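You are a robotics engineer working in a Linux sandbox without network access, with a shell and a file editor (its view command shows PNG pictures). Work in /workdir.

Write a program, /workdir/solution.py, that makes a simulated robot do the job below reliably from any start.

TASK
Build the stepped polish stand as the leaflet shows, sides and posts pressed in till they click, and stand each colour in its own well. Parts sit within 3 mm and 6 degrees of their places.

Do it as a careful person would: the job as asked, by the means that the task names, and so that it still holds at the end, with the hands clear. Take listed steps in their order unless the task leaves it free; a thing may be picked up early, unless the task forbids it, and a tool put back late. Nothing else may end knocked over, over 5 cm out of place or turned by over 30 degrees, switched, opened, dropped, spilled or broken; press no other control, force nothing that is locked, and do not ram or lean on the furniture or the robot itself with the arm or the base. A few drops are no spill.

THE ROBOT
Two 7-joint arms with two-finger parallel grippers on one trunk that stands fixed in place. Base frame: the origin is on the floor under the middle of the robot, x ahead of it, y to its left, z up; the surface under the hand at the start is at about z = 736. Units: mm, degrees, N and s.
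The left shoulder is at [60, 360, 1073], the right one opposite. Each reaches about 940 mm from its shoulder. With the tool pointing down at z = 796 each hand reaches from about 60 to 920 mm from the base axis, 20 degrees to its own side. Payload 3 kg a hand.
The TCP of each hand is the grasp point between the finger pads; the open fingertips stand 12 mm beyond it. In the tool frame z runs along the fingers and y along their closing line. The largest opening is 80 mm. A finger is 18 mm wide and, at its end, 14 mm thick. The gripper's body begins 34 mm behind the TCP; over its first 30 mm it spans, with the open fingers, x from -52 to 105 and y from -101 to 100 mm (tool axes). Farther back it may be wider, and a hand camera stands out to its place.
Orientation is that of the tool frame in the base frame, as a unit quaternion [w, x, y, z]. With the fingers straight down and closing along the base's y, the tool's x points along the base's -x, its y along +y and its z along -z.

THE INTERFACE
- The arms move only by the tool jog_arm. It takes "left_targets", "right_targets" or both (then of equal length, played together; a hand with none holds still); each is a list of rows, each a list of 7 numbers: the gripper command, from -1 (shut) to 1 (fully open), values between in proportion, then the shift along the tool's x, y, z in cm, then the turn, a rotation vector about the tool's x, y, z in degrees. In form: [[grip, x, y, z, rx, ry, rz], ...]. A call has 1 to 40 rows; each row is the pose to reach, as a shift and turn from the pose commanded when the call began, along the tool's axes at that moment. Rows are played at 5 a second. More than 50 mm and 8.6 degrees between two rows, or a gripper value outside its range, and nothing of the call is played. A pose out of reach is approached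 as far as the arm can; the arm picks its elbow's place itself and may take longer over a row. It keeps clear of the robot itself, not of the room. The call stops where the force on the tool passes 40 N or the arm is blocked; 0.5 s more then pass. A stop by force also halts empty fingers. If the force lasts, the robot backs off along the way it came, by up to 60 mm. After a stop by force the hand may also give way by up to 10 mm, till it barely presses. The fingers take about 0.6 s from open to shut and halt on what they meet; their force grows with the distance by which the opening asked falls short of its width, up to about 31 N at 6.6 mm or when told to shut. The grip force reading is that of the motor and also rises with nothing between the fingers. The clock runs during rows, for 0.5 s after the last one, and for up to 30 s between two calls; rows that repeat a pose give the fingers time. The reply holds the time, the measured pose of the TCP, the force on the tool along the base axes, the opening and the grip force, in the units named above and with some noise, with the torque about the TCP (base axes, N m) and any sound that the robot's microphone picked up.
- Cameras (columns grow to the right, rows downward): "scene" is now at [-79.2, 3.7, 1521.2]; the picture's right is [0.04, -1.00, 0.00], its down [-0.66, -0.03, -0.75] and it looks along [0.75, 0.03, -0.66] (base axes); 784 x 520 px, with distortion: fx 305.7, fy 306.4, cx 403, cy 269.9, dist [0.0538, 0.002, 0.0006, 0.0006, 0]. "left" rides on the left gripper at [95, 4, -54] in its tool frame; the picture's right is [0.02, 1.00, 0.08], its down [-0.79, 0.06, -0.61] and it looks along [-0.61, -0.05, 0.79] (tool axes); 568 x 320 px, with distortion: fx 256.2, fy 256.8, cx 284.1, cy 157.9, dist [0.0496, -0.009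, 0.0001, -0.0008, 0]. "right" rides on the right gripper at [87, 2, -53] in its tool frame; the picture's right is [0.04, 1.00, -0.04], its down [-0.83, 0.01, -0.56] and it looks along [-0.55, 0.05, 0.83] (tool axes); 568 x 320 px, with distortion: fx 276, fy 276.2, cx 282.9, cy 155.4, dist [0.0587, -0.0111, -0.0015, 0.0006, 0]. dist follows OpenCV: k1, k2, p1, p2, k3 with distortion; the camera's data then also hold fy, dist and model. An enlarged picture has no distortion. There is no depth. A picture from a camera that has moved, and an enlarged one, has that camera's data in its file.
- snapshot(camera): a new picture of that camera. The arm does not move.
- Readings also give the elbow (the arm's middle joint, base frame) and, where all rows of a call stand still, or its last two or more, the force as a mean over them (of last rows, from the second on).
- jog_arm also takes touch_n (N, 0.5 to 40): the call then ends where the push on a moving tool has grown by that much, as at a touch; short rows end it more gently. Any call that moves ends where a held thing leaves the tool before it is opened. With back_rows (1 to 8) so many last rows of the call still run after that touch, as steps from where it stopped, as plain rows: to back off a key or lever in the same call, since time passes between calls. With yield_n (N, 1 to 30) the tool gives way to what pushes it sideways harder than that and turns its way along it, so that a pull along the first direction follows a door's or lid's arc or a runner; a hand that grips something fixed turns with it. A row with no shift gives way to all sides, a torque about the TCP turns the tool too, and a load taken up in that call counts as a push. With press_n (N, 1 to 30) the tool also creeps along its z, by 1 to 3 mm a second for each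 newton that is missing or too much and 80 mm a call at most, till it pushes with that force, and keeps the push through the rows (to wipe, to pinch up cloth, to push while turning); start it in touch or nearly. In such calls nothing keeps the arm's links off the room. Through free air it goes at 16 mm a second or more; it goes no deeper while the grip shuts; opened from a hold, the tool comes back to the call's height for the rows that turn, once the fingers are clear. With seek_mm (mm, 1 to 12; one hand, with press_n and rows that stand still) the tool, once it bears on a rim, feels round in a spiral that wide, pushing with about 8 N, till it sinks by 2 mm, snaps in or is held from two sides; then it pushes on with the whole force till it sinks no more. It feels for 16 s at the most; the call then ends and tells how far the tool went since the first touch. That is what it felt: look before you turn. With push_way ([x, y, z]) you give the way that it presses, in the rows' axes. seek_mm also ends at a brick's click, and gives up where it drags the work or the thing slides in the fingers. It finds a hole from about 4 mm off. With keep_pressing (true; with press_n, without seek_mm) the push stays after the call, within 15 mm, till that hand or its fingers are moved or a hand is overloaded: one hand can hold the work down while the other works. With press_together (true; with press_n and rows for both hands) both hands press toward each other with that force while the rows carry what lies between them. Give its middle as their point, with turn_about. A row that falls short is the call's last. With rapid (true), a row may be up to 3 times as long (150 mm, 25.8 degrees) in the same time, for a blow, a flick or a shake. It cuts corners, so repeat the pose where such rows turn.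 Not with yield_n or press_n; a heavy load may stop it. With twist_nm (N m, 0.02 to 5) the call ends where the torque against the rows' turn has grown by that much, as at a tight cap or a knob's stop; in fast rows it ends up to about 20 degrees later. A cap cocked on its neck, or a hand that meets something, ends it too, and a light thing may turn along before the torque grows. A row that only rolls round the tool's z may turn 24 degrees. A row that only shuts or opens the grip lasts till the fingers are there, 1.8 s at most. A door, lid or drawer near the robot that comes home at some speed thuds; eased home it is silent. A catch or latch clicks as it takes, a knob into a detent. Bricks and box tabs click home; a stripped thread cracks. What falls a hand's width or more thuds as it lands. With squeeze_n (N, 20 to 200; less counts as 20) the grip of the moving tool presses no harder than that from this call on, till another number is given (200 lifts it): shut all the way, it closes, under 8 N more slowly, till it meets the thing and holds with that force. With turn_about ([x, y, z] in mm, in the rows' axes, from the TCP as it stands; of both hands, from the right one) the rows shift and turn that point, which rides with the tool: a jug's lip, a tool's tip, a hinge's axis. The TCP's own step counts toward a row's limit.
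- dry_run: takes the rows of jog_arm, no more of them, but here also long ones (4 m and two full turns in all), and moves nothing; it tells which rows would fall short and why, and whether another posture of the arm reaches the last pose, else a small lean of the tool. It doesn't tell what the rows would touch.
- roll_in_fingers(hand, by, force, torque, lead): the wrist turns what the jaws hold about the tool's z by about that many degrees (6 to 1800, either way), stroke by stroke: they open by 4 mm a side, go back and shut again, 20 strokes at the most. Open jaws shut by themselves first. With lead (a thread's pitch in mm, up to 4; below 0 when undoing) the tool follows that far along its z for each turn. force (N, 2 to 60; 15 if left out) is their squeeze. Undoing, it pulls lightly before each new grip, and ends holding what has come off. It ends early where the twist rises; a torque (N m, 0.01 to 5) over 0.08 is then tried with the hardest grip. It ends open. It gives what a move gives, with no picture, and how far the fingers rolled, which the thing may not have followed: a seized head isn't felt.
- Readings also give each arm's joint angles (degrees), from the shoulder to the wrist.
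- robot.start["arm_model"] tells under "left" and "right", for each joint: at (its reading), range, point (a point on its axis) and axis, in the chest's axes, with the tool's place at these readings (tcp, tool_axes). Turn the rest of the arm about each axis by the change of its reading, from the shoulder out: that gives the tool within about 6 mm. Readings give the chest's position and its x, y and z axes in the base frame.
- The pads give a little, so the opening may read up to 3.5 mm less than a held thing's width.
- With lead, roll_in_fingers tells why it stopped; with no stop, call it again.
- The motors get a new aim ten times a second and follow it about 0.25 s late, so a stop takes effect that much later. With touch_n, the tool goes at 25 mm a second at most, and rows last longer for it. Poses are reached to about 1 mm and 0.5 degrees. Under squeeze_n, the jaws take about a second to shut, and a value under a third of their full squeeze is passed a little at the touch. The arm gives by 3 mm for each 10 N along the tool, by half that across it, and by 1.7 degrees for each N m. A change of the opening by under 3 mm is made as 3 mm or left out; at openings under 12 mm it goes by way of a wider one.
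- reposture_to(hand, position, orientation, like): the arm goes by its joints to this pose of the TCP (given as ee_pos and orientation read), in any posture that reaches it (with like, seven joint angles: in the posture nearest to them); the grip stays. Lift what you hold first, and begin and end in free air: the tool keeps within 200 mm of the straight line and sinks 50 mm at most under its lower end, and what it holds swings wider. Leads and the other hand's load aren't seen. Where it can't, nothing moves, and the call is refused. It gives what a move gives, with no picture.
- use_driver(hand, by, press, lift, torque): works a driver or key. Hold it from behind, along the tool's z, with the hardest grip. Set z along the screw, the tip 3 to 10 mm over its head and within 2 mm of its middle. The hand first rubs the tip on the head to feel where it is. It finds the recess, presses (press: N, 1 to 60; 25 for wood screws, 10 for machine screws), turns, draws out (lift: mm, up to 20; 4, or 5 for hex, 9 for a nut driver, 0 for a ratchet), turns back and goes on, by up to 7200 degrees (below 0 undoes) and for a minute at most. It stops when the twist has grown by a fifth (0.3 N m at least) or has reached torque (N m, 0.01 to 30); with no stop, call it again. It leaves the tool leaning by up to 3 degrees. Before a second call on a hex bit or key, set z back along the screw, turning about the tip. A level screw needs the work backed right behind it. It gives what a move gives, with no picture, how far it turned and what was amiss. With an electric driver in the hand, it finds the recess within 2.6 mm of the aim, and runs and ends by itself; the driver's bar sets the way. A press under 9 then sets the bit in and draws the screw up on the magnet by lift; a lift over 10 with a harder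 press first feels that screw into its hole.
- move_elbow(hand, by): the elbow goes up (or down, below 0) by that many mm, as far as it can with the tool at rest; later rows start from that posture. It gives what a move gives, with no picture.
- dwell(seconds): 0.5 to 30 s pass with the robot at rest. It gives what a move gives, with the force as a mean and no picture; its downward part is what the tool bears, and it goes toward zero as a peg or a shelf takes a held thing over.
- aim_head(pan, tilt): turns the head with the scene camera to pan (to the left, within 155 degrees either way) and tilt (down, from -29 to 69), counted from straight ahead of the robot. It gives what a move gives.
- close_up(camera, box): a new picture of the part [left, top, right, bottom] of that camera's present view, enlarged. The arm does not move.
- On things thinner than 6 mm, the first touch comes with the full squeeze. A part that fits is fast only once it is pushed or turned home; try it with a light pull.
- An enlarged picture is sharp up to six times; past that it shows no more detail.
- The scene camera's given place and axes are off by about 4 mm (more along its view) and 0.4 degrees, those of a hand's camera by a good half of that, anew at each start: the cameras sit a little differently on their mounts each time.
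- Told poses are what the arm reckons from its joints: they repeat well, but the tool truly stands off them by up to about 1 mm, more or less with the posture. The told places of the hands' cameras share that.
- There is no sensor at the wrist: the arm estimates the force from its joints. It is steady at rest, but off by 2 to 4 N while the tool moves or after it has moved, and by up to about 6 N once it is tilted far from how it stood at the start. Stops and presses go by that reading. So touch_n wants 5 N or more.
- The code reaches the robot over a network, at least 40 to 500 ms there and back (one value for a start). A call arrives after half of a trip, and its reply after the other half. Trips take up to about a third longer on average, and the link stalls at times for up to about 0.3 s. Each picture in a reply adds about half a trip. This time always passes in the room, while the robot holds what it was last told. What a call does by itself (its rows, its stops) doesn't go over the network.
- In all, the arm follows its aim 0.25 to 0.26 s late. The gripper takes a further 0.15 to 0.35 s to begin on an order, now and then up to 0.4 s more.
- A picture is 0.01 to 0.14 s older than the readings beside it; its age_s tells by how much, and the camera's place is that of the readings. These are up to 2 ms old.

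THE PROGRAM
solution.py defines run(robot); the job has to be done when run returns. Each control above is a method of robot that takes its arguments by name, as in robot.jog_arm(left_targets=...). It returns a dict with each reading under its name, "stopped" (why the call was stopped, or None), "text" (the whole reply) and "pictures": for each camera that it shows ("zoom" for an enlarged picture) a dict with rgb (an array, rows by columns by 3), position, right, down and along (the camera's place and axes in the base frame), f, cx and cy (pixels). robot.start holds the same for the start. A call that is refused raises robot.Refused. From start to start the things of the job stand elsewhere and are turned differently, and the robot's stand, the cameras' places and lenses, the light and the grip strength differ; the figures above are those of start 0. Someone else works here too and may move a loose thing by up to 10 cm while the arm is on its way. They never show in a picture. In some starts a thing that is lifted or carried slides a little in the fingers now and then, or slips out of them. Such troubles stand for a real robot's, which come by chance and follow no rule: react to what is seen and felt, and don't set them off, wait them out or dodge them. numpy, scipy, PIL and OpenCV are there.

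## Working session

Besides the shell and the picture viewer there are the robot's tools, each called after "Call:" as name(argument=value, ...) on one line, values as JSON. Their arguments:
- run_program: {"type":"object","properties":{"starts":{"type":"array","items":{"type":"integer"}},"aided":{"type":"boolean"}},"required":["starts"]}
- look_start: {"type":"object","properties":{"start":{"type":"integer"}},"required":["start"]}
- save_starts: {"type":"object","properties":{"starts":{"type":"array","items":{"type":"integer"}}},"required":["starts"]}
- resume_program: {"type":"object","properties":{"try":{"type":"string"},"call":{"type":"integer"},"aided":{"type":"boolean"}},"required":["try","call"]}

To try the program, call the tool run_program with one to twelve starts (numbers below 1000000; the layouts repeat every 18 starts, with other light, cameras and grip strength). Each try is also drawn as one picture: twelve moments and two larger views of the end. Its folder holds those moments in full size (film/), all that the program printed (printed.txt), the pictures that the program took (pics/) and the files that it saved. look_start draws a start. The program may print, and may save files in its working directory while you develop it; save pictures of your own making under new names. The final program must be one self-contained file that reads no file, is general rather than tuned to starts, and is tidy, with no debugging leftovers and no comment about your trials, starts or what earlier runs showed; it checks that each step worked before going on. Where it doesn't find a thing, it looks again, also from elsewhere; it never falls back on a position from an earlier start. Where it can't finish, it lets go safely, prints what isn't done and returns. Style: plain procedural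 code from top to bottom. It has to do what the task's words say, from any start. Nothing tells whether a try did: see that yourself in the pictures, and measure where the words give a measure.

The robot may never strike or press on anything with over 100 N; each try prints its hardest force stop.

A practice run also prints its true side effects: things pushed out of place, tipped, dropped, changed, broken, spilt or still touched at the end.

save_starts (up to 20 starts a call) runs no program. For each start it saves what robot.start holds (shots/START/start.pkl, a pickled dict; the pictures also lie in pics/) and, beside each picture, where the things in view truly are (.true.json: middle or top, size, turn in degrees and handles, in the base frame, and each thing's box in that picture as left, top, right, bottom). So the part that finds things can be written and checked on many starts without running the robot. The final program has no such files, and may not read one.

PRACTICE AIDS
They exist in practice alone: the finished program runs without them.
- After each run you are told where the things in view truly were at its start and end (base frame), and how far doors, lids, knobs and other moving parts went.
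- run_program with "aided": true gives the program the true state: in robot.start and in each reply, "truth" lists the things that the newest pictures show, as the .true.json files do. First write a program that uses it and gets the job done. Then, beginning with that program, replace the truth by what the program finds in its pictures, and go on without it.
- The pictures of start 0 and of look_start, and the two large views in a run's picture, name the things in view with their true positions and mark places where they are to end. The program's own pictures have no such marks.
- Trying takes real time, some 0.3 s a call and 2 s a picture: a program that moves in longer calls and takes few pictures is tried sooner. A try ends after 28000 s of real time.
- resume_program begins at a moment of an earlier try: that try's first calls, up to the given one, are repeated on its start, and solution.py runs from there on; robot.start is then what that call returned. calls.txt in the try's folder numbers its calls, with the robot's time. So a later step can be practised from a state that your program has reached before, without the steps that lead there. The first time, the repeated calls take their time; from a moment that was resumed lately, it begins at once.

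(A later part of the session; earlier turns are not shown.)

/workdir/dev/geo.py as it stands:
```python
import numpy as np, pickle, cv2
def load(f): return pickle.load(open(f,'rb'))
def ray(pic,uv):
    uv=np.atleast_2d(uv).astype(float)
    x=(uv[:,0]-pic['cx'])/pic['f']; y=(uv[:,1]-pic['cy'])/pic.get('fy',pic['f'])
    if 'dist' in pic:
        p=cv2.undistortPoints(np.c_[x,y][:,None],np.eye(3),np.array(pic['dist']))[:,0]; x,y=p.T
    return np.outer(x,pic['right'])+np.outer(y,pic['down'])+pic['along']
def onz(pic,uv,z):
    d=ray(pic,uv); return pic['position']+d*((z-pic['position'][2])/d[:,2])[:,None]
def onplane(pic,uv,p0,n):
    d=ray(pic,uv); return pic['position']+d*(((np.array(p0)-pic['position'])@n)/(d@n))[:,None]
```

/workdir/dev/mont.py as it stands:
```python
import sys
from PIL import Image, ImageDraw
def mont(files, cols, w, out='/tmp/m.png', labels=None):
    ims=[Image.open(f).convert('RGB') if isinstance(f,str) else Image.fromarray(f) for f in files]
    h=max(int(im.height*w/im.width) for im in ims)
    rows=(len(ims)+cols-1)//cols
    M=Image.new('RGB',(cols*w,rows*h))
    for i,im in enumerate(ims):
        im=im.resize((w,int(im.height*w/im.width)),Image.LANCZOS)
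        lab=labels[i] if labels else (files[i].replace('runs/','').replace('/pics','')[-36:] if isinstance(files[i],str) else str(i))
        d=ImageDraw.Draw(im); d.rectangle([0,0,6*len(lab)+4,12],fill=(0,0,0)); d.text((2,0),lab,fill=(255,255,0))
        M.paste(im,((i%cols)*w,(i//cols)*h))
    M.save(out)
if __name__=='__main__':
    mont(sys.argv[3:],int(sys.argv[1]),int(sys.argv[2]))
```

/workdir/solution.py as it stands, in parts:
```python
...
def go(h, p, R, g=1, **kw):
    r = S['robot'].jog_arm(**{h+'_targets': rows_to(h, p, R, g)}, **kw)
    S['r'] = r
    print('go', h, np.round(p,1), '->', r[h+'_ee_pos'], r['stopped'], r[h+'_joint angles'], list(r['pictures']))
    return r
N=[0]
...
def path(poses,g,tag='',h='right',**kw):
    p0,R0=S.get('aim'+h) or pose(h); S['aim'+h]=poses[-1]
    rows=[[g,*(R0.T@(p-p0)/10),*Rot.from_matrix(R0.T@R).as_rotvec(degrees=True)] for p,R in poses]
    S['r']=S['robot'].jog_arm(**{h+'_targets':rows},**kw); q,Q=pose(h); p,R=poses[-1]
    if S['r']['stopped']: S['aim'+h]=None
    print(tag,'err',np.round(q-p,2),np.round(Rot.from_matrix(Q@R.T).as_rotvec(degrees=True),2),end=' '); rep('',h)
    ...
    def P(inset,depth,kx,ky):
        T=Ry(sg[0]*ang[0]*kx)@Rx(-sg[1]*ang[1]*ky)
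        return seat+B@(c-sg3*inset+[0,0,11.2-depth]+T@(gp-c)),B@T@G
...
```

```bash
cd /workdir && cat runs/012_start0/printed.txt | cut -c1-330 | sed 's/\[[-0-9.]*, [-0-9.]*, [-0-9.]*, [-0-9.]*\]//; s/gap.*time_s: [0-9.]*.//'
```

```text
(1, 1, 0.5) tilt err [ 0.65 -0.34  0.68] [ 0.04 -0.12  0.06]  [742.9, -48.9, 814.2]  F [2.0, 0.3, -0.4] M [0.08, 0.09, -0.24] ]
  dip err [0.35 0.06 0.18] [ 0.03 -0.01  0.05]  [742.6, -48.5, 805.9]  F [3.2, 1.8, 0.4] M [-0.02, 0.16, -0.12] ]
  slide err [ 1.21 -1.66  1.18] [-0.28 -0.12  0.34]  [740.0, -47.1, 806.1]  F [5.3, -1.1, 2.5] M [-0.12, 0.15, 0.01] ]
  unroll err [ 1.47 -1.56  2.17] [-0.57  0.16  0.32]  [740.8, -57.7, 805.5]  F [4.4, -0.5, 3.1] M [-0.09, 0.25, -0.1] ]
  level err [-0.36 -0.73  0.59] [-0.03 -0.18 -0.15]  [742.3, -58.0, 797.6]  F [1.2, -1.9, 2.6] M [0.05, 0.05, -0.17] ]
 err [ 0.44 -0.03  0.09] [0.14 0.05 0.12]  [743.1, -57.3, 812.9]  F [2.1, 2.1, -1.8] M [0.06, 0.03, -0.24] ]
(-1, -1, -0.5) tilt err [0.39 0.06 0.48] [-0.    0.    0.21]  [740.8, -50.5, 814.0]  F [2.8, 2.6, 0.0] M [-0.1, 0.11, -0.31] ]
  dip err [ 0.49 -0.14  0.98] [0.12 0.03 0.23]  [740.9, -50.7, 806.7]  F [2.2, 1.8, 2.1] M [0.0, 0.21, -0.14] ]
  slide err [ 1.9  -1.53  2.28] [-0.3  -0.08  0.5 ]  [738.9, -48.9, 807.2]  F [7.0, -1.7, 4.2] M [0.0, 0.1, 0.01] ]
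  unroll err [ 1.65 -0.71  4.57] [-0.05  0.07  0.15]  [739.0, -58.8, 807.9]  F [7.3, -0.1, 7.3] M [-0.27, 0.51, -0.1] ]
  level err [1.74 1.17 5.89] [-0.    0.15  0.15]  [742.4, -58.1, 802.9]  F [6.8, 1.7, 9.0] M [0.0, 0.56, 0.06] ]
 err [0.34 0.17 0.09] [-0.17 -0.07 -0.12]  [741.0, -59.1, 812.9]  F [1.8, 1.0, 0.0] M [-0.01, 0.28, -0.25] ]
(1, -1, 0.5) tilt err [ 0.05 -0.14  0.48] [-0.1  -0.36  0.18]  [742.3, -50.7, 814.0]  F [1.6, 2.2, 1.1] M [-0.12, 0.13, -0.42] ]
  dip err [ 0.55 -0.24  0.18] [ 0.02 -0.21  0.19]  [742.8, -50.8, 805.9]  F [1.6, 2.8, 1.0] M [-0.09, 0.14, -0.29] ]
  slide err [0.41 0.14 0.58] [ 0.01 -0.35  0.2 ]  [739.2, -47.3, 805.5]  F [2.0, 1.7, 0.1] M [0.08, 0.12, -0.25] ]
  unroll err [-0.03  0.84  1.47] [ 0.02 -0.04 -0.13]  [739.3, -57.3, 804.8]  F [1.3, 2.5, 2.5] M [-0.03, 0.14, -0.28] ]
  level err [-1.46  1.47  7.99] [ 0.29 -0.65  0.03]  [741.2, -57.8, 805.0]  F [-6.0, 0.0, 14.2] M [0.06, 0.11, -0.33] ]
 err [-0.26 -0.03  0.49] [-0.2   0.04  0.05]  [742.4, -59.3, 813.3]  F [1.6, 0.2, -0.2] M [0.19, 0.14, -0.11] ]
(-1, 1, -0.5) tilt err [0.59 0.06 0.88] [-0.04 -0.   -0.04]  [741.0, -48.5, 814.4]  F [1.6, 2.1, 0.5] M [-0.04, 0.03, -0.23] ]
  dip err [ 0.29 -0.24  0.08] [ 0.07  0.   -0.02]  [740.7, -48.8, 805.8]  F [1.8, 1.7, 2.2] M [0.07, 0.18, -0.09] ]
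  slide err [ 0.6  -1.03  1.18] [-0.16 -0.09  0.42]  [737.6, -46.4, 806.1]  F [4.0, -1.8, 2.0] M [0.04, 0.09, 0.06] ]
  unroll err [ 0.65 -0.81  0.87] [-0.21  0.06 -0.12]  [738.0, -56.9, 804.2]  F [1.9, -2.1, 2.7] M [-0.1, 0.23, -0.08] ]
  level err [-0.36  0.27  0.59] [-0.09  0.15  0.02]  [740.3, -57.0, 797.6]  F [1.0, -0.3, -0.5] M [-0.01, 0.08, -0.02] ]
 err [0.24 0.57 0.59] [0.02 0.15 0.04]  [740.9, -56.7, 813.4]  F [1.8, 1.0, -1.0] M [0.04, 0.04, -0.15] ]
(0, 0, 0) tilt err [-0.03 -0.54  0.78] [ 0.18 -0.29  0.02]  [741.3, -50.1, 814.3]  F [2.4, 0.9, 0.1] M [0.0, 0.14, -0.24] ]
  dip err [-0.13  0.36  0.78] [ 0.17 -0.18  0.01]  [741.2, -49.2, 806.5]  F [3.3, 0.1, 3.2] M [0.16, 0.29, -0.11] ]
  slide err [-0.29  0.11  0.28] [ 0.06 -0.08 -0.03]  [737.6, -46.3, 805.2]  F [2.6, 0.0, 0.9] M [0.26, 0.16, -0.19] ]
  unroll err [0.06 0.12 0.57] [-0.13 -0.05 -0.01]  [738.4, -57.0, 803.9]  F [2.2, 1.6, 1.6] M [0.05, 0.29, -0.27] ]
  level err [-0.36  0.87  1.19] [-0.18 -0.19 -0.04]  [741.3, -57.4, 798.2]  F [0.2, 1.1, 4.4] M [0.18, 0.21, -0.35] ]
d0 err [-0.26  0.47  1.69] [-0.07 -0.18 -0.01]  [741.4, -57.8, 795.5]  F [0.0, 1.3, 5.2] M [0.17, 0.28, -0.31] ]
d3 err [-0.26  0.67  4.59] [-0.2  -0.32  0.08]  [741.4, -57.6, 795.4]  F [0.3, -0.2, 9.1] M [0.15, 0.3, -0.29] ]
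d6 err [-0.16  0.57  7.49] [ 0.04 -0.29  0.01]  [741.5, -57.7, 795.3]  F [0.9, 0.9, 11.6] M [0.18, 0.25, -0.09] ]
d8 err [-0.16  0.87  9.39] [-0.15 -0.43 -0.15]  [741.5, -57.4, 795.2]  F [-2.8, -1.9, 17.0] M [0.07, 0.23, -0.19] ]
d10 err [-0.36  0.57 10.59] [ 0.07 -0.29 -0.1 ]  [741.3, -57.7, 794.4]  F [-3.4, -1.4, 19.4] M [0.15, 0.4, -0.2] , 'heard: snap']
d12 err [-0.36  0.67 12.59] [ 0.07 -0.29 -0.1 ]  [741.3, -57.6, 794.4]  F [-3.9, -3.3, 22.7] M [0.15, 0.43, -0.2] ]
d14 err [-0.26  0.67 14.59] [ 0.07 -0.29 -0.1 ]  [741.4, -57.6, 794.4]  F [-4.7, -4.0, 26.1] M [0.15, 0.45, -0.21] ]
d16 err [-0.26  0.67 16.59] [ 0.07 -0.43 -0.1 ]  [741.4, -57.6, 794.4]  F [-6.1, -5.0, 29.7] M [0.15, 0.49, -0.19] ]
d18 err [-0.16  0.67 18.49] [ 0.05 -0.43  0.01]  [741.5, -57.6, 794.3]  F [-6.9, -5.7, 33.1] M [0.17, 0.49, -0.19] ]
d20 err [-0.06  0.77 20.49] [ 0.16 -0.54  0.04]  [741.6, -57.5, 794.3]  F [-8.8, -6.7, 37.1] M [0.18, 0.56, -0.18] ]
d5 err [-0.06  0.77  5.49] [ 0.16 -0.54  0.04]  [741.6, -57.5, 794.3]  F [-0.4, -0.6, 10.5] M [0.23, 0.14, -0.18] ]
d0 err [-0.06  0.67  0.49] [ 0.07 -0.43 -0.1 ]  [741.6, -57.6, 794.3]  F [2.6, 1.0, 1.9] M [0.2, 0.1, -0.2] ]
 err [0.04 0.67 0.59] [ 0.07 -0.29 -0.1 ]  [741.7, -57.6, 794.4]  F [3.6, 0.7, 1.9] M [0.17, 0.32, -0.11] ]
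 err [-0.16  0.07  0.19] [ 0.06  0.04 -0.1 ]  [741.5, -58.2, 954.0]  F [1.4, 1.3, 0.0] M [0.08, 0.12, -0.09] ]
 err [-0.3  0.6  0.3] [ 0.24 -0.08 -0.32]  [699.7, -199.4, 1000.3]  F [1.1, 2.1, 0.0] M [-0.16, 0.14, -0.18] ]
 err [0.1  1.9  1.53] [-0.03 -0.31 -0.06]  [786.8, -319.0, 993.2]  F [-0.2, -0.7, -0.9] M [0.11, -0.02, -0.02] ]
 err [ 0.2  -0.1   0.73] [-0.05 -0.15 -0.04]  [786.9, -321.0, 892.4]  F [0.7, 0.2, 0.3] M [0.15, 0.07, -0.01] ]
close err [ 0.2  -0.1   0.73] [-0.13 -0.23 -0.14]  [786.9, -321.0, 892.4]  F [0.9, 0.5, 0.4] M [0.12, 0.11, -0.01] ]
 err [-0.2   0.4   0.63] [-0.06 -0.14 -0.13]  [786.5, -320.5, 1002.3]  F [1.4, -0.6, -0.6] M [0.2, 0.13, 0.03] ]
 err [-0.4  1.1  0.9] [-0.26  0.05  0.4 ]  [739.6, -28.9, 1000.9]  F [1.5, 1.1, -0.3] M [0.1, 0.03, -0.22] ]
 err [-0.2   1.22  1.47] [ 0.04 -0.06 -0.14]  [781.7, -5.6, 950.6]  F [1.8, 0.0, 1.3] M [0.21, 0.11, -0.16] ]
 err [-0.2   0.62  0.77] [ 0.02 -0.17  0.08]  [821.7, -26.2, 918.9]  F [1.7, 0.7, -0.3] M [0.07, 0.11, -0.24] ]
 err [-0.2   0.42  0.77] [ 0.02 -0.17  0.08]  [821.7, -26.4, 918.9]  F [1.6, 0.4, -0.2] M [0.1, 0.13, -0.23] ]
(1, 1, 2) tilt err [0.04 1.25 0.84] [-0.04  0.    0.02]  [806.2, -44.8, 916.3]  F [3.0, 0.6, 0.0] M [0.12, 0.29, -0.13] ]
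  dip err [0.14 0.35 1.24] [-0.04  0.    0.02]  [806.3, -45.7, 908.9]  F [1.3, 0.0, 0.6] M [0.14, 0.13, -0.05] ]
  slide err [0.57 0.89 1.24] [-0.02  0.12 -0.09]  [803.7, -48.7, 908.1]  F [1.2, 0.2, 0.2] M [0.19, 0.2, -0.03] ]
  unroll err [-0.41 -0.08  0.97] [-0.15  0.16  0.14]  [821.8, -27.3, 906.8]  F [0.6, 0.6, 0.3] M [0.07, 0.17, -0.11] ]
  level err [-0.    0.52  0.87] [-0.26  0.04  0.13]  [823.4, -25.3, 903.2]  F [0.1, -0.1, 2.3] M [0.01, 0.12, -0.06] ]
 err [0.1  0.42 1.17] [-0.14 -0.19  0.15]  [823.5, -25.4, 919.3]  F [1.2, 0.4, -2.3] M [0.08, 0.14, -0.21] ]
(-1, -1, -2) tilt err [0.11 1.09 0.54] [-0.04 -0.03 -0.09]  [802.9, -45.7, 916.0]  F [2.2, 0.8, 0.4] M [0.14, 0.17, -0.06] ]
  dip err [0.11 1.29 0.64] [-0.05 -0.17  0.02]  [802.9, -45.5, 908.3]  F [1.9, 0.9, 0.4] M [0.1, 0.18, 0.03] ]
  slide err [0.68 1.52 1.14] [ 0.2  -0.5  -0.07]  [800.2, -48.6, 908.0]  F [3.4, 2.2, -0.3] M [0.22, 0.02, -0.01] ]
  unroll err [0.58 0.63 1.27] [ 0.27 -0.06  0.15]  [820.7, -28.5, 907.1]  F [-0.8, 2.2, 0.2] M [0.24, 0.14, -0.09] ]
  level err [1.   0.52 0.57] [ 0.05 -0.06  0.01]  [822.4, -27.3, 902.9]  F [2.1, 0.7, 1.6] M [0.13, -0.16, -0.09] ]
 err [0.1  0.52 0.77] [0.05 0.07 0.01]  [821.5, -27.3, 918.9]  F [2.0, 1.5, 0.0] M [0.11, 0.06, -0.25] ]
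(0, 0, 0) tilt err [-0.07  1.03  1.54] [-0.26 -0.22  0.2 ]  [804.4, -45.4, 917.0]  F [1.5, 1.4, -0.3] M [0.02, 0.09, -0.22] ]
  dip err [0.33 0.33 1.04] [-0.37 -0.22  0.18]  [804.8, -46.1, 908.7]  F [1.6, 0.9, 1.1] M [0.06, 0.19, -0.09] ]
  slide err [0.39 1.07 1.54] [-0.15 -0.1   0.23]  [801.7, -48.8, 908.4]  F [1.6, 2.1, 1.1] M [0.07, 0.23, -0.17] ]
  unroll err [-0.16  0.67  1.27] [ 0.02 -0.17  0.08]  [821.0, -27.5, 907.1]  F [-0.4, -0.8, 0.2] M [-0.05, 0.09, -0.1] ]
  level err [0.1  0.02 0.67] [0.01 0.05 0.09]  [822.5, -26.8, 903.0]  F [-0.5, 0.7, 0.1] M [0.02, 0.18, -0.03] ]
d0 err [0.3  0.02 1.87] [ 0.02 -0.17  0.08]  [822.7, -26.8, 901.0]  F [0.4, 0.4, 1.4] M [0.05, 0.23, 0.0] ]
d3 err [0.3  0.22 4.77] [ 0.02 -0.17  0.08]  [822.7, -26.6, 900.9]  F [0.2, 0.3, 4.7] M [0.02, 0.23, 0.0] ]
d6 err [0.4  0.42 7.67] [ 0.02 -0.17  0.08]  [822.8, -26.4, 900.8]  F [-0.3, 0.1, 9.0] M [-0.04, 0.34, -0.01] ]
d8 err [0.5  0.92 9.57] [ 0.02 -0.17  0.08]  [822.9, -25.9, 900.7]  F [-0.6, -0.2, 11.5] M [-0.05, 0.37, -0.01] ]
d10 err [ 0.4   1.22 11.47] [ 0.02 -0.4   0.08]  [822.8, -25.6, 900.6]  F [-0.7, -0.1, 13.9] M [0.0, 0.47, -0.01] ]
d12 err [ 0.5   1.42 13.47] [ 0.02 -0.51  0.08]  [822.9, -25.4, 900.6]  F [-0.2, -0.8, 16.2] M [-0.07, 0.35, -0.04] ]
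d14 err [ 0.6   1.32 15.37] [ 0.12 -0.64  0.21]  [823.0, -25.5, 900.5]  F [-0.2, -0.5, 18.7] M [0.0, 0.36, -0.04] ]
d16 err [ 0.9   1.12 16.47] [ 0.25 -0.64  0.12]  [823.3, -25.7, 899.6]  F [-3.0, -2.1, 20.5] M [0.03, 0.34, -0.04] , 'heard: snap']
d18 err [ 1.1   1.22 18.47] [ 0.24 -0.64  0.23]  [823.5, -25.6, 899.6]  F [-3.1, -2.9, 23.0] M [0.05, 0.35, -0.02] ]
d20 err [ 1.4   1.02 20.57] [ 0.35 -0.75  0.24]  [823.8, -25.8, 899.7]  F [-3.2, -1.9, 25.3] M [0.04, 0.37, -0.03] ]
d5 err [0.9  0.92 5.57] [ 0.12 -0.64  0.21]  [823.3, -25.9, 899.7]  F [-0.4, -0.1, 4.5] M [-0.01, -0.06, -0.09] ]
d0 err [0.4  1.02 0.47] [ 0.01 -0.64  0.2 ]  [822.8, -25.8, 899.6]  F [1.2, 0.4, -2.3] M [0.03, -0.1, -0.12] ]
d-3 err [ 0.6   1.42 -0.73] [-0.34 -0.29  0.15]  [823.0, -25.4, 901.4]  F [0.5, 1.2, -5.6] M [-0.17, -0.09, -0.14] ]
d-6 err [ 0.8   0.32 -0.03] [-0.32 -0.41  0.04]  [823.2, -26.5, 905.1]  F [1.2, 1.8, -5.3] M [-0.3, -0.09, -0.18] ]
 err [ 1.5  -1.08  2.57] [ 0.26 -0.06  0.  ]  [823.9, -27.9, 901.7]  F [3.5, -1.4, 0.8] M [-0.04, 0.35, -0.06] ]
 err [0.7  0.92 1.57] [ 0.26 -0.06  0.  ]  [823.1, -25.9, 900.7]  F [1.6, 0.3, 0.7] M [0.07, 0.28, -0.09] ]
 err [0.5  0.12 1.17] [ 0.26 -0.06  0.  ]  [802.9, -26.7, 960.3]  F [1.9, 1.0, -0.3] M [0.13, 0.2, -0.07] ]
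 err [-0.3  0.2  1.7] [ 0.11 -0.23  0.11]  [659.7, -219.8, 951.7]  F [0.9, 0.2, -0.1] M [0.16, 0.07, -0.11] ]
                                                                                                                                                                                                                                                                                                                                          
```

```bash
cd /workdir && cp solution.py dev/exp012.py
mkdir -p dev/src && cat > dev/src/a_shapes.py <<'E'
"""Build the stepped polish stand and stand each bottle in the well that the leaflet gives it.

Every part is found by matching a model of its edges to the pictures. It is looked at again
before it is gripped, once more in the fingers above its place, and after it is let go.
Lengths are in mm and angles in degrees; poses are 4 x 4 matrices in the robot's base frame.
A part's own frame has its origin in the middle of its underside, x towards the back of the
finished stand and y towards its left.
"""
import itertools
from types import SimpleNamespace as Record

import cv2
import numpy as np
from scipy.optimize import linear_sum_assignment
from scipy.spatial.transform import Rotation

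X, Y, Z = np.eye(3)
HANDS = ('left', 'right')
job = Record()  # all that is known about the robot and the work; filled in by begin()


# ---------------------------------------------------------------- poses

def shift(*vector):
    T = np.eye(4)
    T[:3, 3] = np.ravel(vector)
    return T


def turn(axis, degrees=1.0):
    T = np.eye(4)
    T[:3, :3] = cv2.Rodrigues(np.radians(np.asarray(axis, float) * degrees))[0]
    return T


def inverse(T):
    return np.linalg.inv(T)


def apply(T, points):
    return points @ T[:3, :3].T + T[:3, 3]


def from_step(step):
    """The pose for a shift and a rotation vector, six numbers in all."""
    return shift(step[:3]) @ turn(step[3:])


def step_between(A, B):
    """The shift and the rotation vector that lead from pose A to pose B, in A's axes."""
    T = inverse(A) @ B
    return np.r_[T[:3, 3], Rotation.from_matrix(T[:3, :3]).as_rotvec(degrees=True)]


def apart(A, B):
    """The distance and the angle between two poses."""
    step = step_between(A, B)
    return np.linalg.norm(step[:3]), np.linalg.norm(step[3:])


def unit(v):
    return v / np.maximum(np.sqrt((v * v).sum(-1, keepdims=True)), 1e-9)


def bearing(v):
    return np.degrees(np.arctan2(v[1], v[0]))


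def wrapped(degrees):
    return (degrees + 180) % 360 - 180


def grid(*axes):
    return np.stack(np.meshgrid(*axes, indexing='ij'), -1).reshape(-1, len(axes)).astype(float)


# ---------------------------------------------------------------- the parts' shapes
# Sizes are those of the kit's design; job.scale is the measured size of the kit on the table.
# An edge sample holds a point, the edge's direction, the normals of the two faces that meet
# there and, for the outline of a round surface, its radius round that point.

STEPS = ((-47, 26), (0, 56), (47, 86))  # a side's steps: middle and height
BASE_TOP, SEAT_FLOOR = 20, 8
GROOVE_X, GROOVE_Y, SOCKET_X, SOCKET_Y = -14, 100, 74, 70
POST_TOP, FORK_FLOOR = 184, 166
LEDGE_TOP, WELL_FLOOR = 14, 4
WELLS_Y = (63, 21, -21, -63)
CAP_TOP = 75.5


def line(a, b, normal1, normal2, count=None, radius=0.0):
    a, b = np.array(a, float), np.array(b, float)
    count = count or int(2 + np.linalg.norm(b - a) ** 0.6)
    points = a + (b - a) * np.linspace(0.08, 0.92, count)[:, None]
    return np.c_[points, np.tile(np.r_[unit(b - a), normal1, normal2, radius], (count, 1))]


def rectangle(x0, x1, y0, y1, z, face=Z, outward=1):
    """The four edges of a level face, or with outward = -1 of a hole in it."""
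    return [line((x0, y0, z), (x1, y0, z), face, -outward * Y),
            line((x0, y1, z), (x1, y1, z), face, outward * Y),
            line((x0, y0, z), (x0, y1, z), face, -outward * X),
            line((x1, y0, z), (x1, y1, z), face, outward * X)]


def uprights(x, facing, half, z0, z1):
    return [line((x, s * half, z0), (x, s * half, z1), facing * X, s * Y) for s in (-1, 1)]


def ring(x, y, z, radius, count, outward=1):
    angle = np.arange(count) * 2 * np.pi / count
    out = np.c_[np.cos(angle), np.sin(angle), 0 * angle]
    return np.c_[(x, y, z) + radius * out, np.cross(Z, out), np.tile(Z, (count, 1)),
                 outward * out, 0 * angle]


def flanks(x, z0, z1, radius, count):
    return [line((x, 0, z0), (x, 0, z1), Z, Z, count, s * radius) for s in (-1, 1)]


def skin(low, high, spacing):
    """Points on the faces of a box."""
    points = grid(*(np.linspace(a, b, int((b - a) / spacing) + 2) for a, b in zip(low, high)))
    return points[(np.isclose(points, low) | np.isclose(points, high)).any(1)]


def shape(edges, boxes, tint=None, core=(), points=None, spacing=9):
    """Edge samples, boxes that hold the part, and inner points that show its tint."""
    if points is None:
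        points = np.vstack([skin(low, high, spacing) for low, high in boxes])
    return Record(edges=np.vstack(edges), boxes=np.array(boxes, float), tint=tint,
                  core=np.array(core, float), points=points)


def base_shape():
    edges = rectangle(-92, 92, -115, 115, BASE_TOP)
    for s in (-1, 1):
        for x, y, a, b in ((GROOVE_X, s * GROOVE_Y, 71, 5), (SOCKET_X, s * SOCKET_Y, 8.5, 8.5)):
            edges += rectangle(x - a, x + a, y - b, y + b, BASE_TOP, outward=-1)
    return shape(edges, [((-92, -115, 0), (92, 115, BASE_TOP))], 'wood',
                 grid((-80, 0, 80), (-90, -30, 30, 90), [BASE_TOP]))


def side_shape():
    half, below = 4.4, 0
    edges = rectangle(-70.3, 70.3, -half, half, 0, -Z) + uprights(70.3, 1, half, 0, 86)
    edges.append(line((70.3, -half, 86), (70.3, half, 86), Z, X))
    boxes, core = [], []
    for x, top in STEPS:
        edges += rectangle(x - 23.4, x + 23.4, -half, half, top)[:3]
        edges += uprights(x - 23.4, -1, half, below, top) + flanks(x, top + 2, top + 9, 3, 3)
        boxes += [((x - 23.4, -half, 0), (x + 23.4, half, top)),
                  ((x - 2.6, -2.6, top), (x + 2.6, 2.6, top + 12))]
        core += [(x + dx, 0, top - dz) for dx, dz in ((-17, 6), (17, 6), (0, 16))]
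        below = top
    return shape(edges, boxes, 'pink', core + [(62, 0, 50), (35, 0, 45), (62, 0, 25)])


def post_shape():
    half = 7.85
    edges = rectangle(-half, half, -half, half, 0, -Z)
    for s in (-1, 1):
        edges += uprights(s * half, s, half, 0, POST_TOP)
        edges.append(line((s * half, -half, POST_TOP), (s * half, half, POST_TOP), Z, s * X))
        edges.append(line((s * 4.7, -half, POST_TOP), (s * 4.7, half, POST_TOP), Z, Z))
        y, face = s * half, s * Y
        edges.append(line((-3, y, FORK_FLOOR), (3, y, FORK_FLOOR), face, face))
        edges += [line((x, y, FORK_FLOOR), (x, y, POST_TOP - 3), face, face) for x in (-3, 3)]
    return shape(edges, [((-half, -half, 0), (half, half, POST_TOP))], 'wood',
                 grid([0], [0], np.linspace(178, 35, 12)))


def sign_shape():
    edges = rectangle(-2.5, 2.5, -100, 100, 54) + rectangle(-2.5, 2.5, -100, 100, 0, -Z)
    edges += uprights(-2.5, -1, 100, 0, 54) + uprights(2.5, 1, 100, 0, 54)
    edges.append(line((-2.5, -100, 18.5), (-2.5, 100, 18.5), -X, -X))
    return shape(edges, [((-2.5, -100, 0), (2.5, 100, 54))], 'pink',
                 grid([-2.5], (-92, 92, -72, 72), (8, 13)))


def ledge_shape():
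    edges = rectangle(-22, 22, -113, 113, LEDGE_TOP)
    edges += [samples[::3] for samples in rectangle(-22, 22, -113, 113, 0, -Z)]
    edges += [ring(0, y, LEDGE_TOP, 15.5, 20, -1) for y in WELLS_Y]
    edges += [ring(0, y, LEDGE_TOP, 3.65, 10, -1) for y in (-GROOVE_Y, GROOVE_Y)]
    return shape(edges, [((-22, -113, 0), (22, 113, LEDGE_TOP))], 'wood',
                 grid((-15, 15), (-104, 104, -63, 63, -21, 21), [9]))


def bottle_shape():
    edges = [ring(0, 0, CAP_TOP, 8.3, 24)] + flanks(0, 50, 73, 8.65, 8) + flanks(0, 5, 35, 14.5, 8)
    profile = ((0, 14.5), (13, 14.5), (26, 14.5), (39, 14.5), (52, 9), (64, 9), (76, 8.5))
    return shape(edges, [((-14.5, -14.5, 0), (14.5, 14.5, 42)), ((-9, -9, 42), (9, 9, 76))],
                 points=np.vstack([ring(0, 0, z, r, 14)[:, :3] for z, r in profile]))


def leaflet_shape():
    w, h = 195, 300
    corners = [(0, w, 0), (0, -w, 0), (0, -w, h), (0, w, h)]
    edges = [line(a, b, -X, -X) for a, b in zip(corners, corners[1:] + corners[:1])]
    return shape(edges, [((0, -w, 0), (3, w, h))], spacing=14)


SHAPES = {'base': base_shape(), 'side': side_shape(), 'post': post_shape(), 'sign': sign_shape(),
          'ledge': ledge_shape(), 'bottle': bottle_shape(), 'leaflet': leaflet_shape()}
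E
python3 - <<'E'
import sys; sys.path.insert(0,'/workdir/dev')
from mont import mont; from geo import *
ims=[load(f'/workdir/runs/004_start{n}/z0.pkl')['rgb'] for n in (2,3,4,5,6,7)]
mont(ims,2,784)
E
```

```text
(no output)
```

View /tmp/m.png

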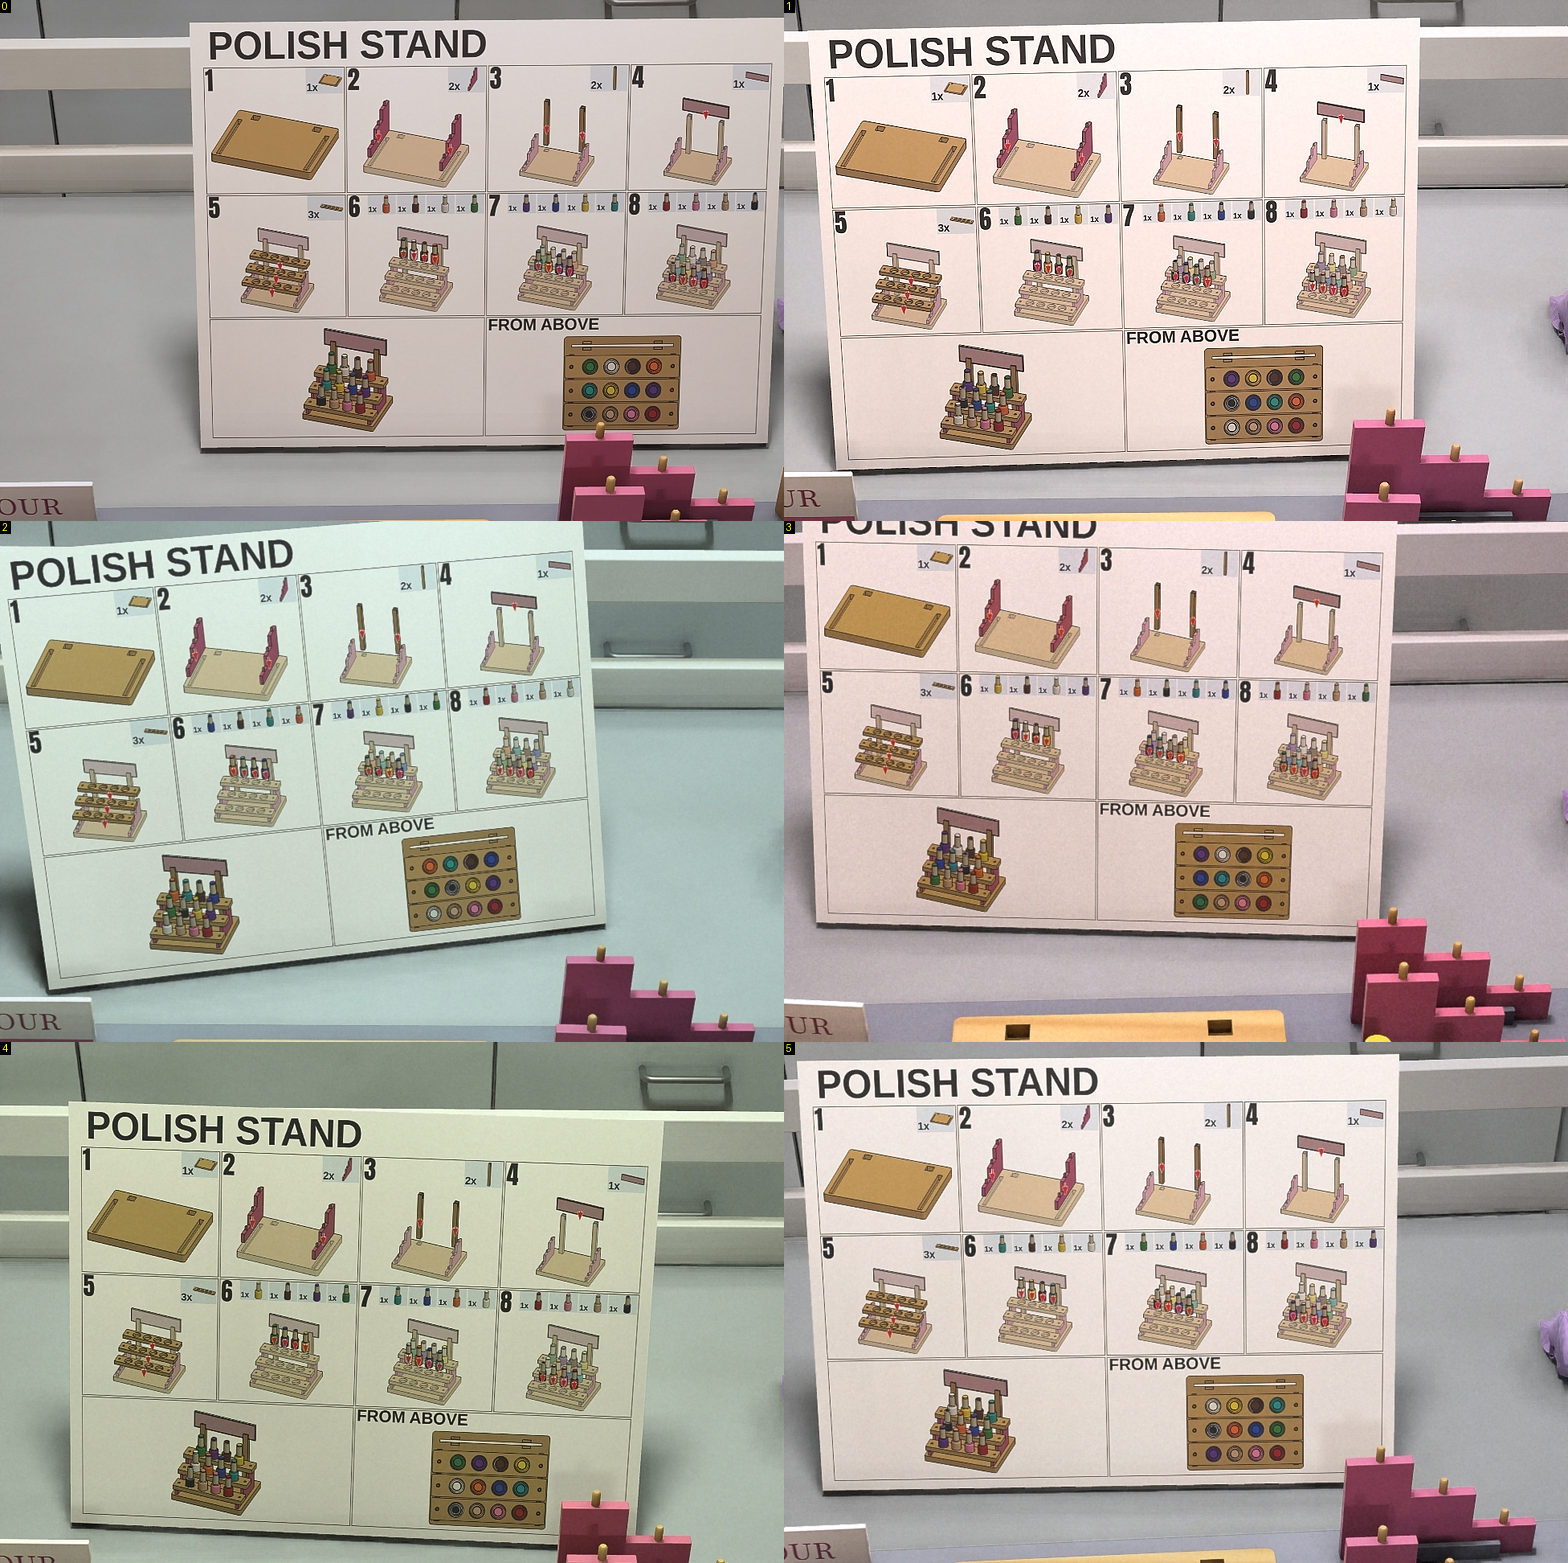

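```bash
cd /workdir && python3 - <<'E'
import sys; sys.path.insert(0,'/workdir/dev')
from geo import *
from scipy.optimize import least_squares
from scipy.spatial.transform import Rotation as Rot
np.set_printoptions(precision=1,suppress=True)
D={1:[(38,22),(641,5),(65,461),(630,436)],2:[(190,22),None,(202,448),(767,443)],3:[(25,31),(636,19),(51,470),None],6:[(69,60),(664,80),(72,481),None],7:[(15,19),(615,12),(39,447),None],8:[(40,29),(649,35),(52,462),None]}
for n,c in D.items():
    p=load(f'runs/004_start{n}/z0.pkl'); T=load(f'runs/004_start{n}/truth.pkl'); z=T[0]['foot_top_z'][0]-3
    s=max([t for t in T if 'ledge' in t['name']][0]['size'])/226
    def fr(q): return Rot.from_euler('ZY',q[2:4],degrees=True).as_matrix(),np.array([q[0],q[1],z])
    def res(q):
        R,o=fr(q); w,h=q[4:]; P=np.array([[0,w,h],[0,-w,h],[0,w,0],[0,-w,0]])@R.T+o-p['position']
        uv=np.c_[P@p['right'],P@p['down']]/(P@p['along'])[:,None]*p['f']+[p['cx'],p['cy']]
        return np.r_[np.concatenate([uv[i]-c[i] for i in range(4) if c[i]]),(q[3]-15)/20]
    o=least_squares(res,[950,0,0,15,195,300]); print(n,round(s,3),o.x,o.fun)
    if n==1:
        R,t=fr(o.x); print((onplane(p,[(54,72),(627,52),(76,452),(617,428),(61,204),(69,328),(199,66),(344,62),(486,57),(351,439),(427,336),(544,331),(428,431),(542,425),(453,365),(517,363),(453,413),(516,410)],t,R[:,0])-t)@R)
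E
```

```text
1 0.969 [ 902.6 -197.2   -1.6   30.3  207.   297. ] [ 0.4  0.7  0.  -0.8 -0.5 -0.2 -0.1  0.3  0.8]
[[   0.   198.5  265.2]
 [  -0.  -198.   266.3]
 [   0.   198.5    6. ]
 [  -0.  -197.2    6.5]
 [  -0.   198.9  178.4]
 [  -0.   198.4   93.8]
 [  -0.    99.4  266.1]
 [   0.    -0.5  265.7]
 [   0.   -99.2  266. ]
 [   0.    -1.1    6.8]
 [  -0.   -57.2   78.2]
 [   0.  -142.2   78.4]
 [  -0.   -57.6   10.2]
 [  -0.  -141.6   11. ]
 [   0.   -76.    56.9]
 [  -0.  -122.7   56.5]
 [   0.   -76.    22.5]
 [   0.  -122.3   22.7]]
2 0.951 [921.5 -49.1   3.5  28.4 206.8 295.6] [-0.1  0.   0.1 -0.   0.   0.   0.7]
3 1.0 [902.1  43.9   5.   32.2 209.8 299.5] [-0.  -0.   0.   0.   0.  -0.   0.9]
6 0.965 [ 866.8 -184.   -16.2   30.2  204.9  293.8] [-0.  -0.  -0.   0.   0.  -0.   0.8]
7 0.96 [905.  218.9  10.1  31.4 211.  300.9] [-0.  -0.   0.   0.   0.  -0.   0.8]
8 0.929 [788.9 473.5  24.4  30.4 208.7 299.3] [-0.  -0.  -0.   0.   0.  -0.   0.8]
```

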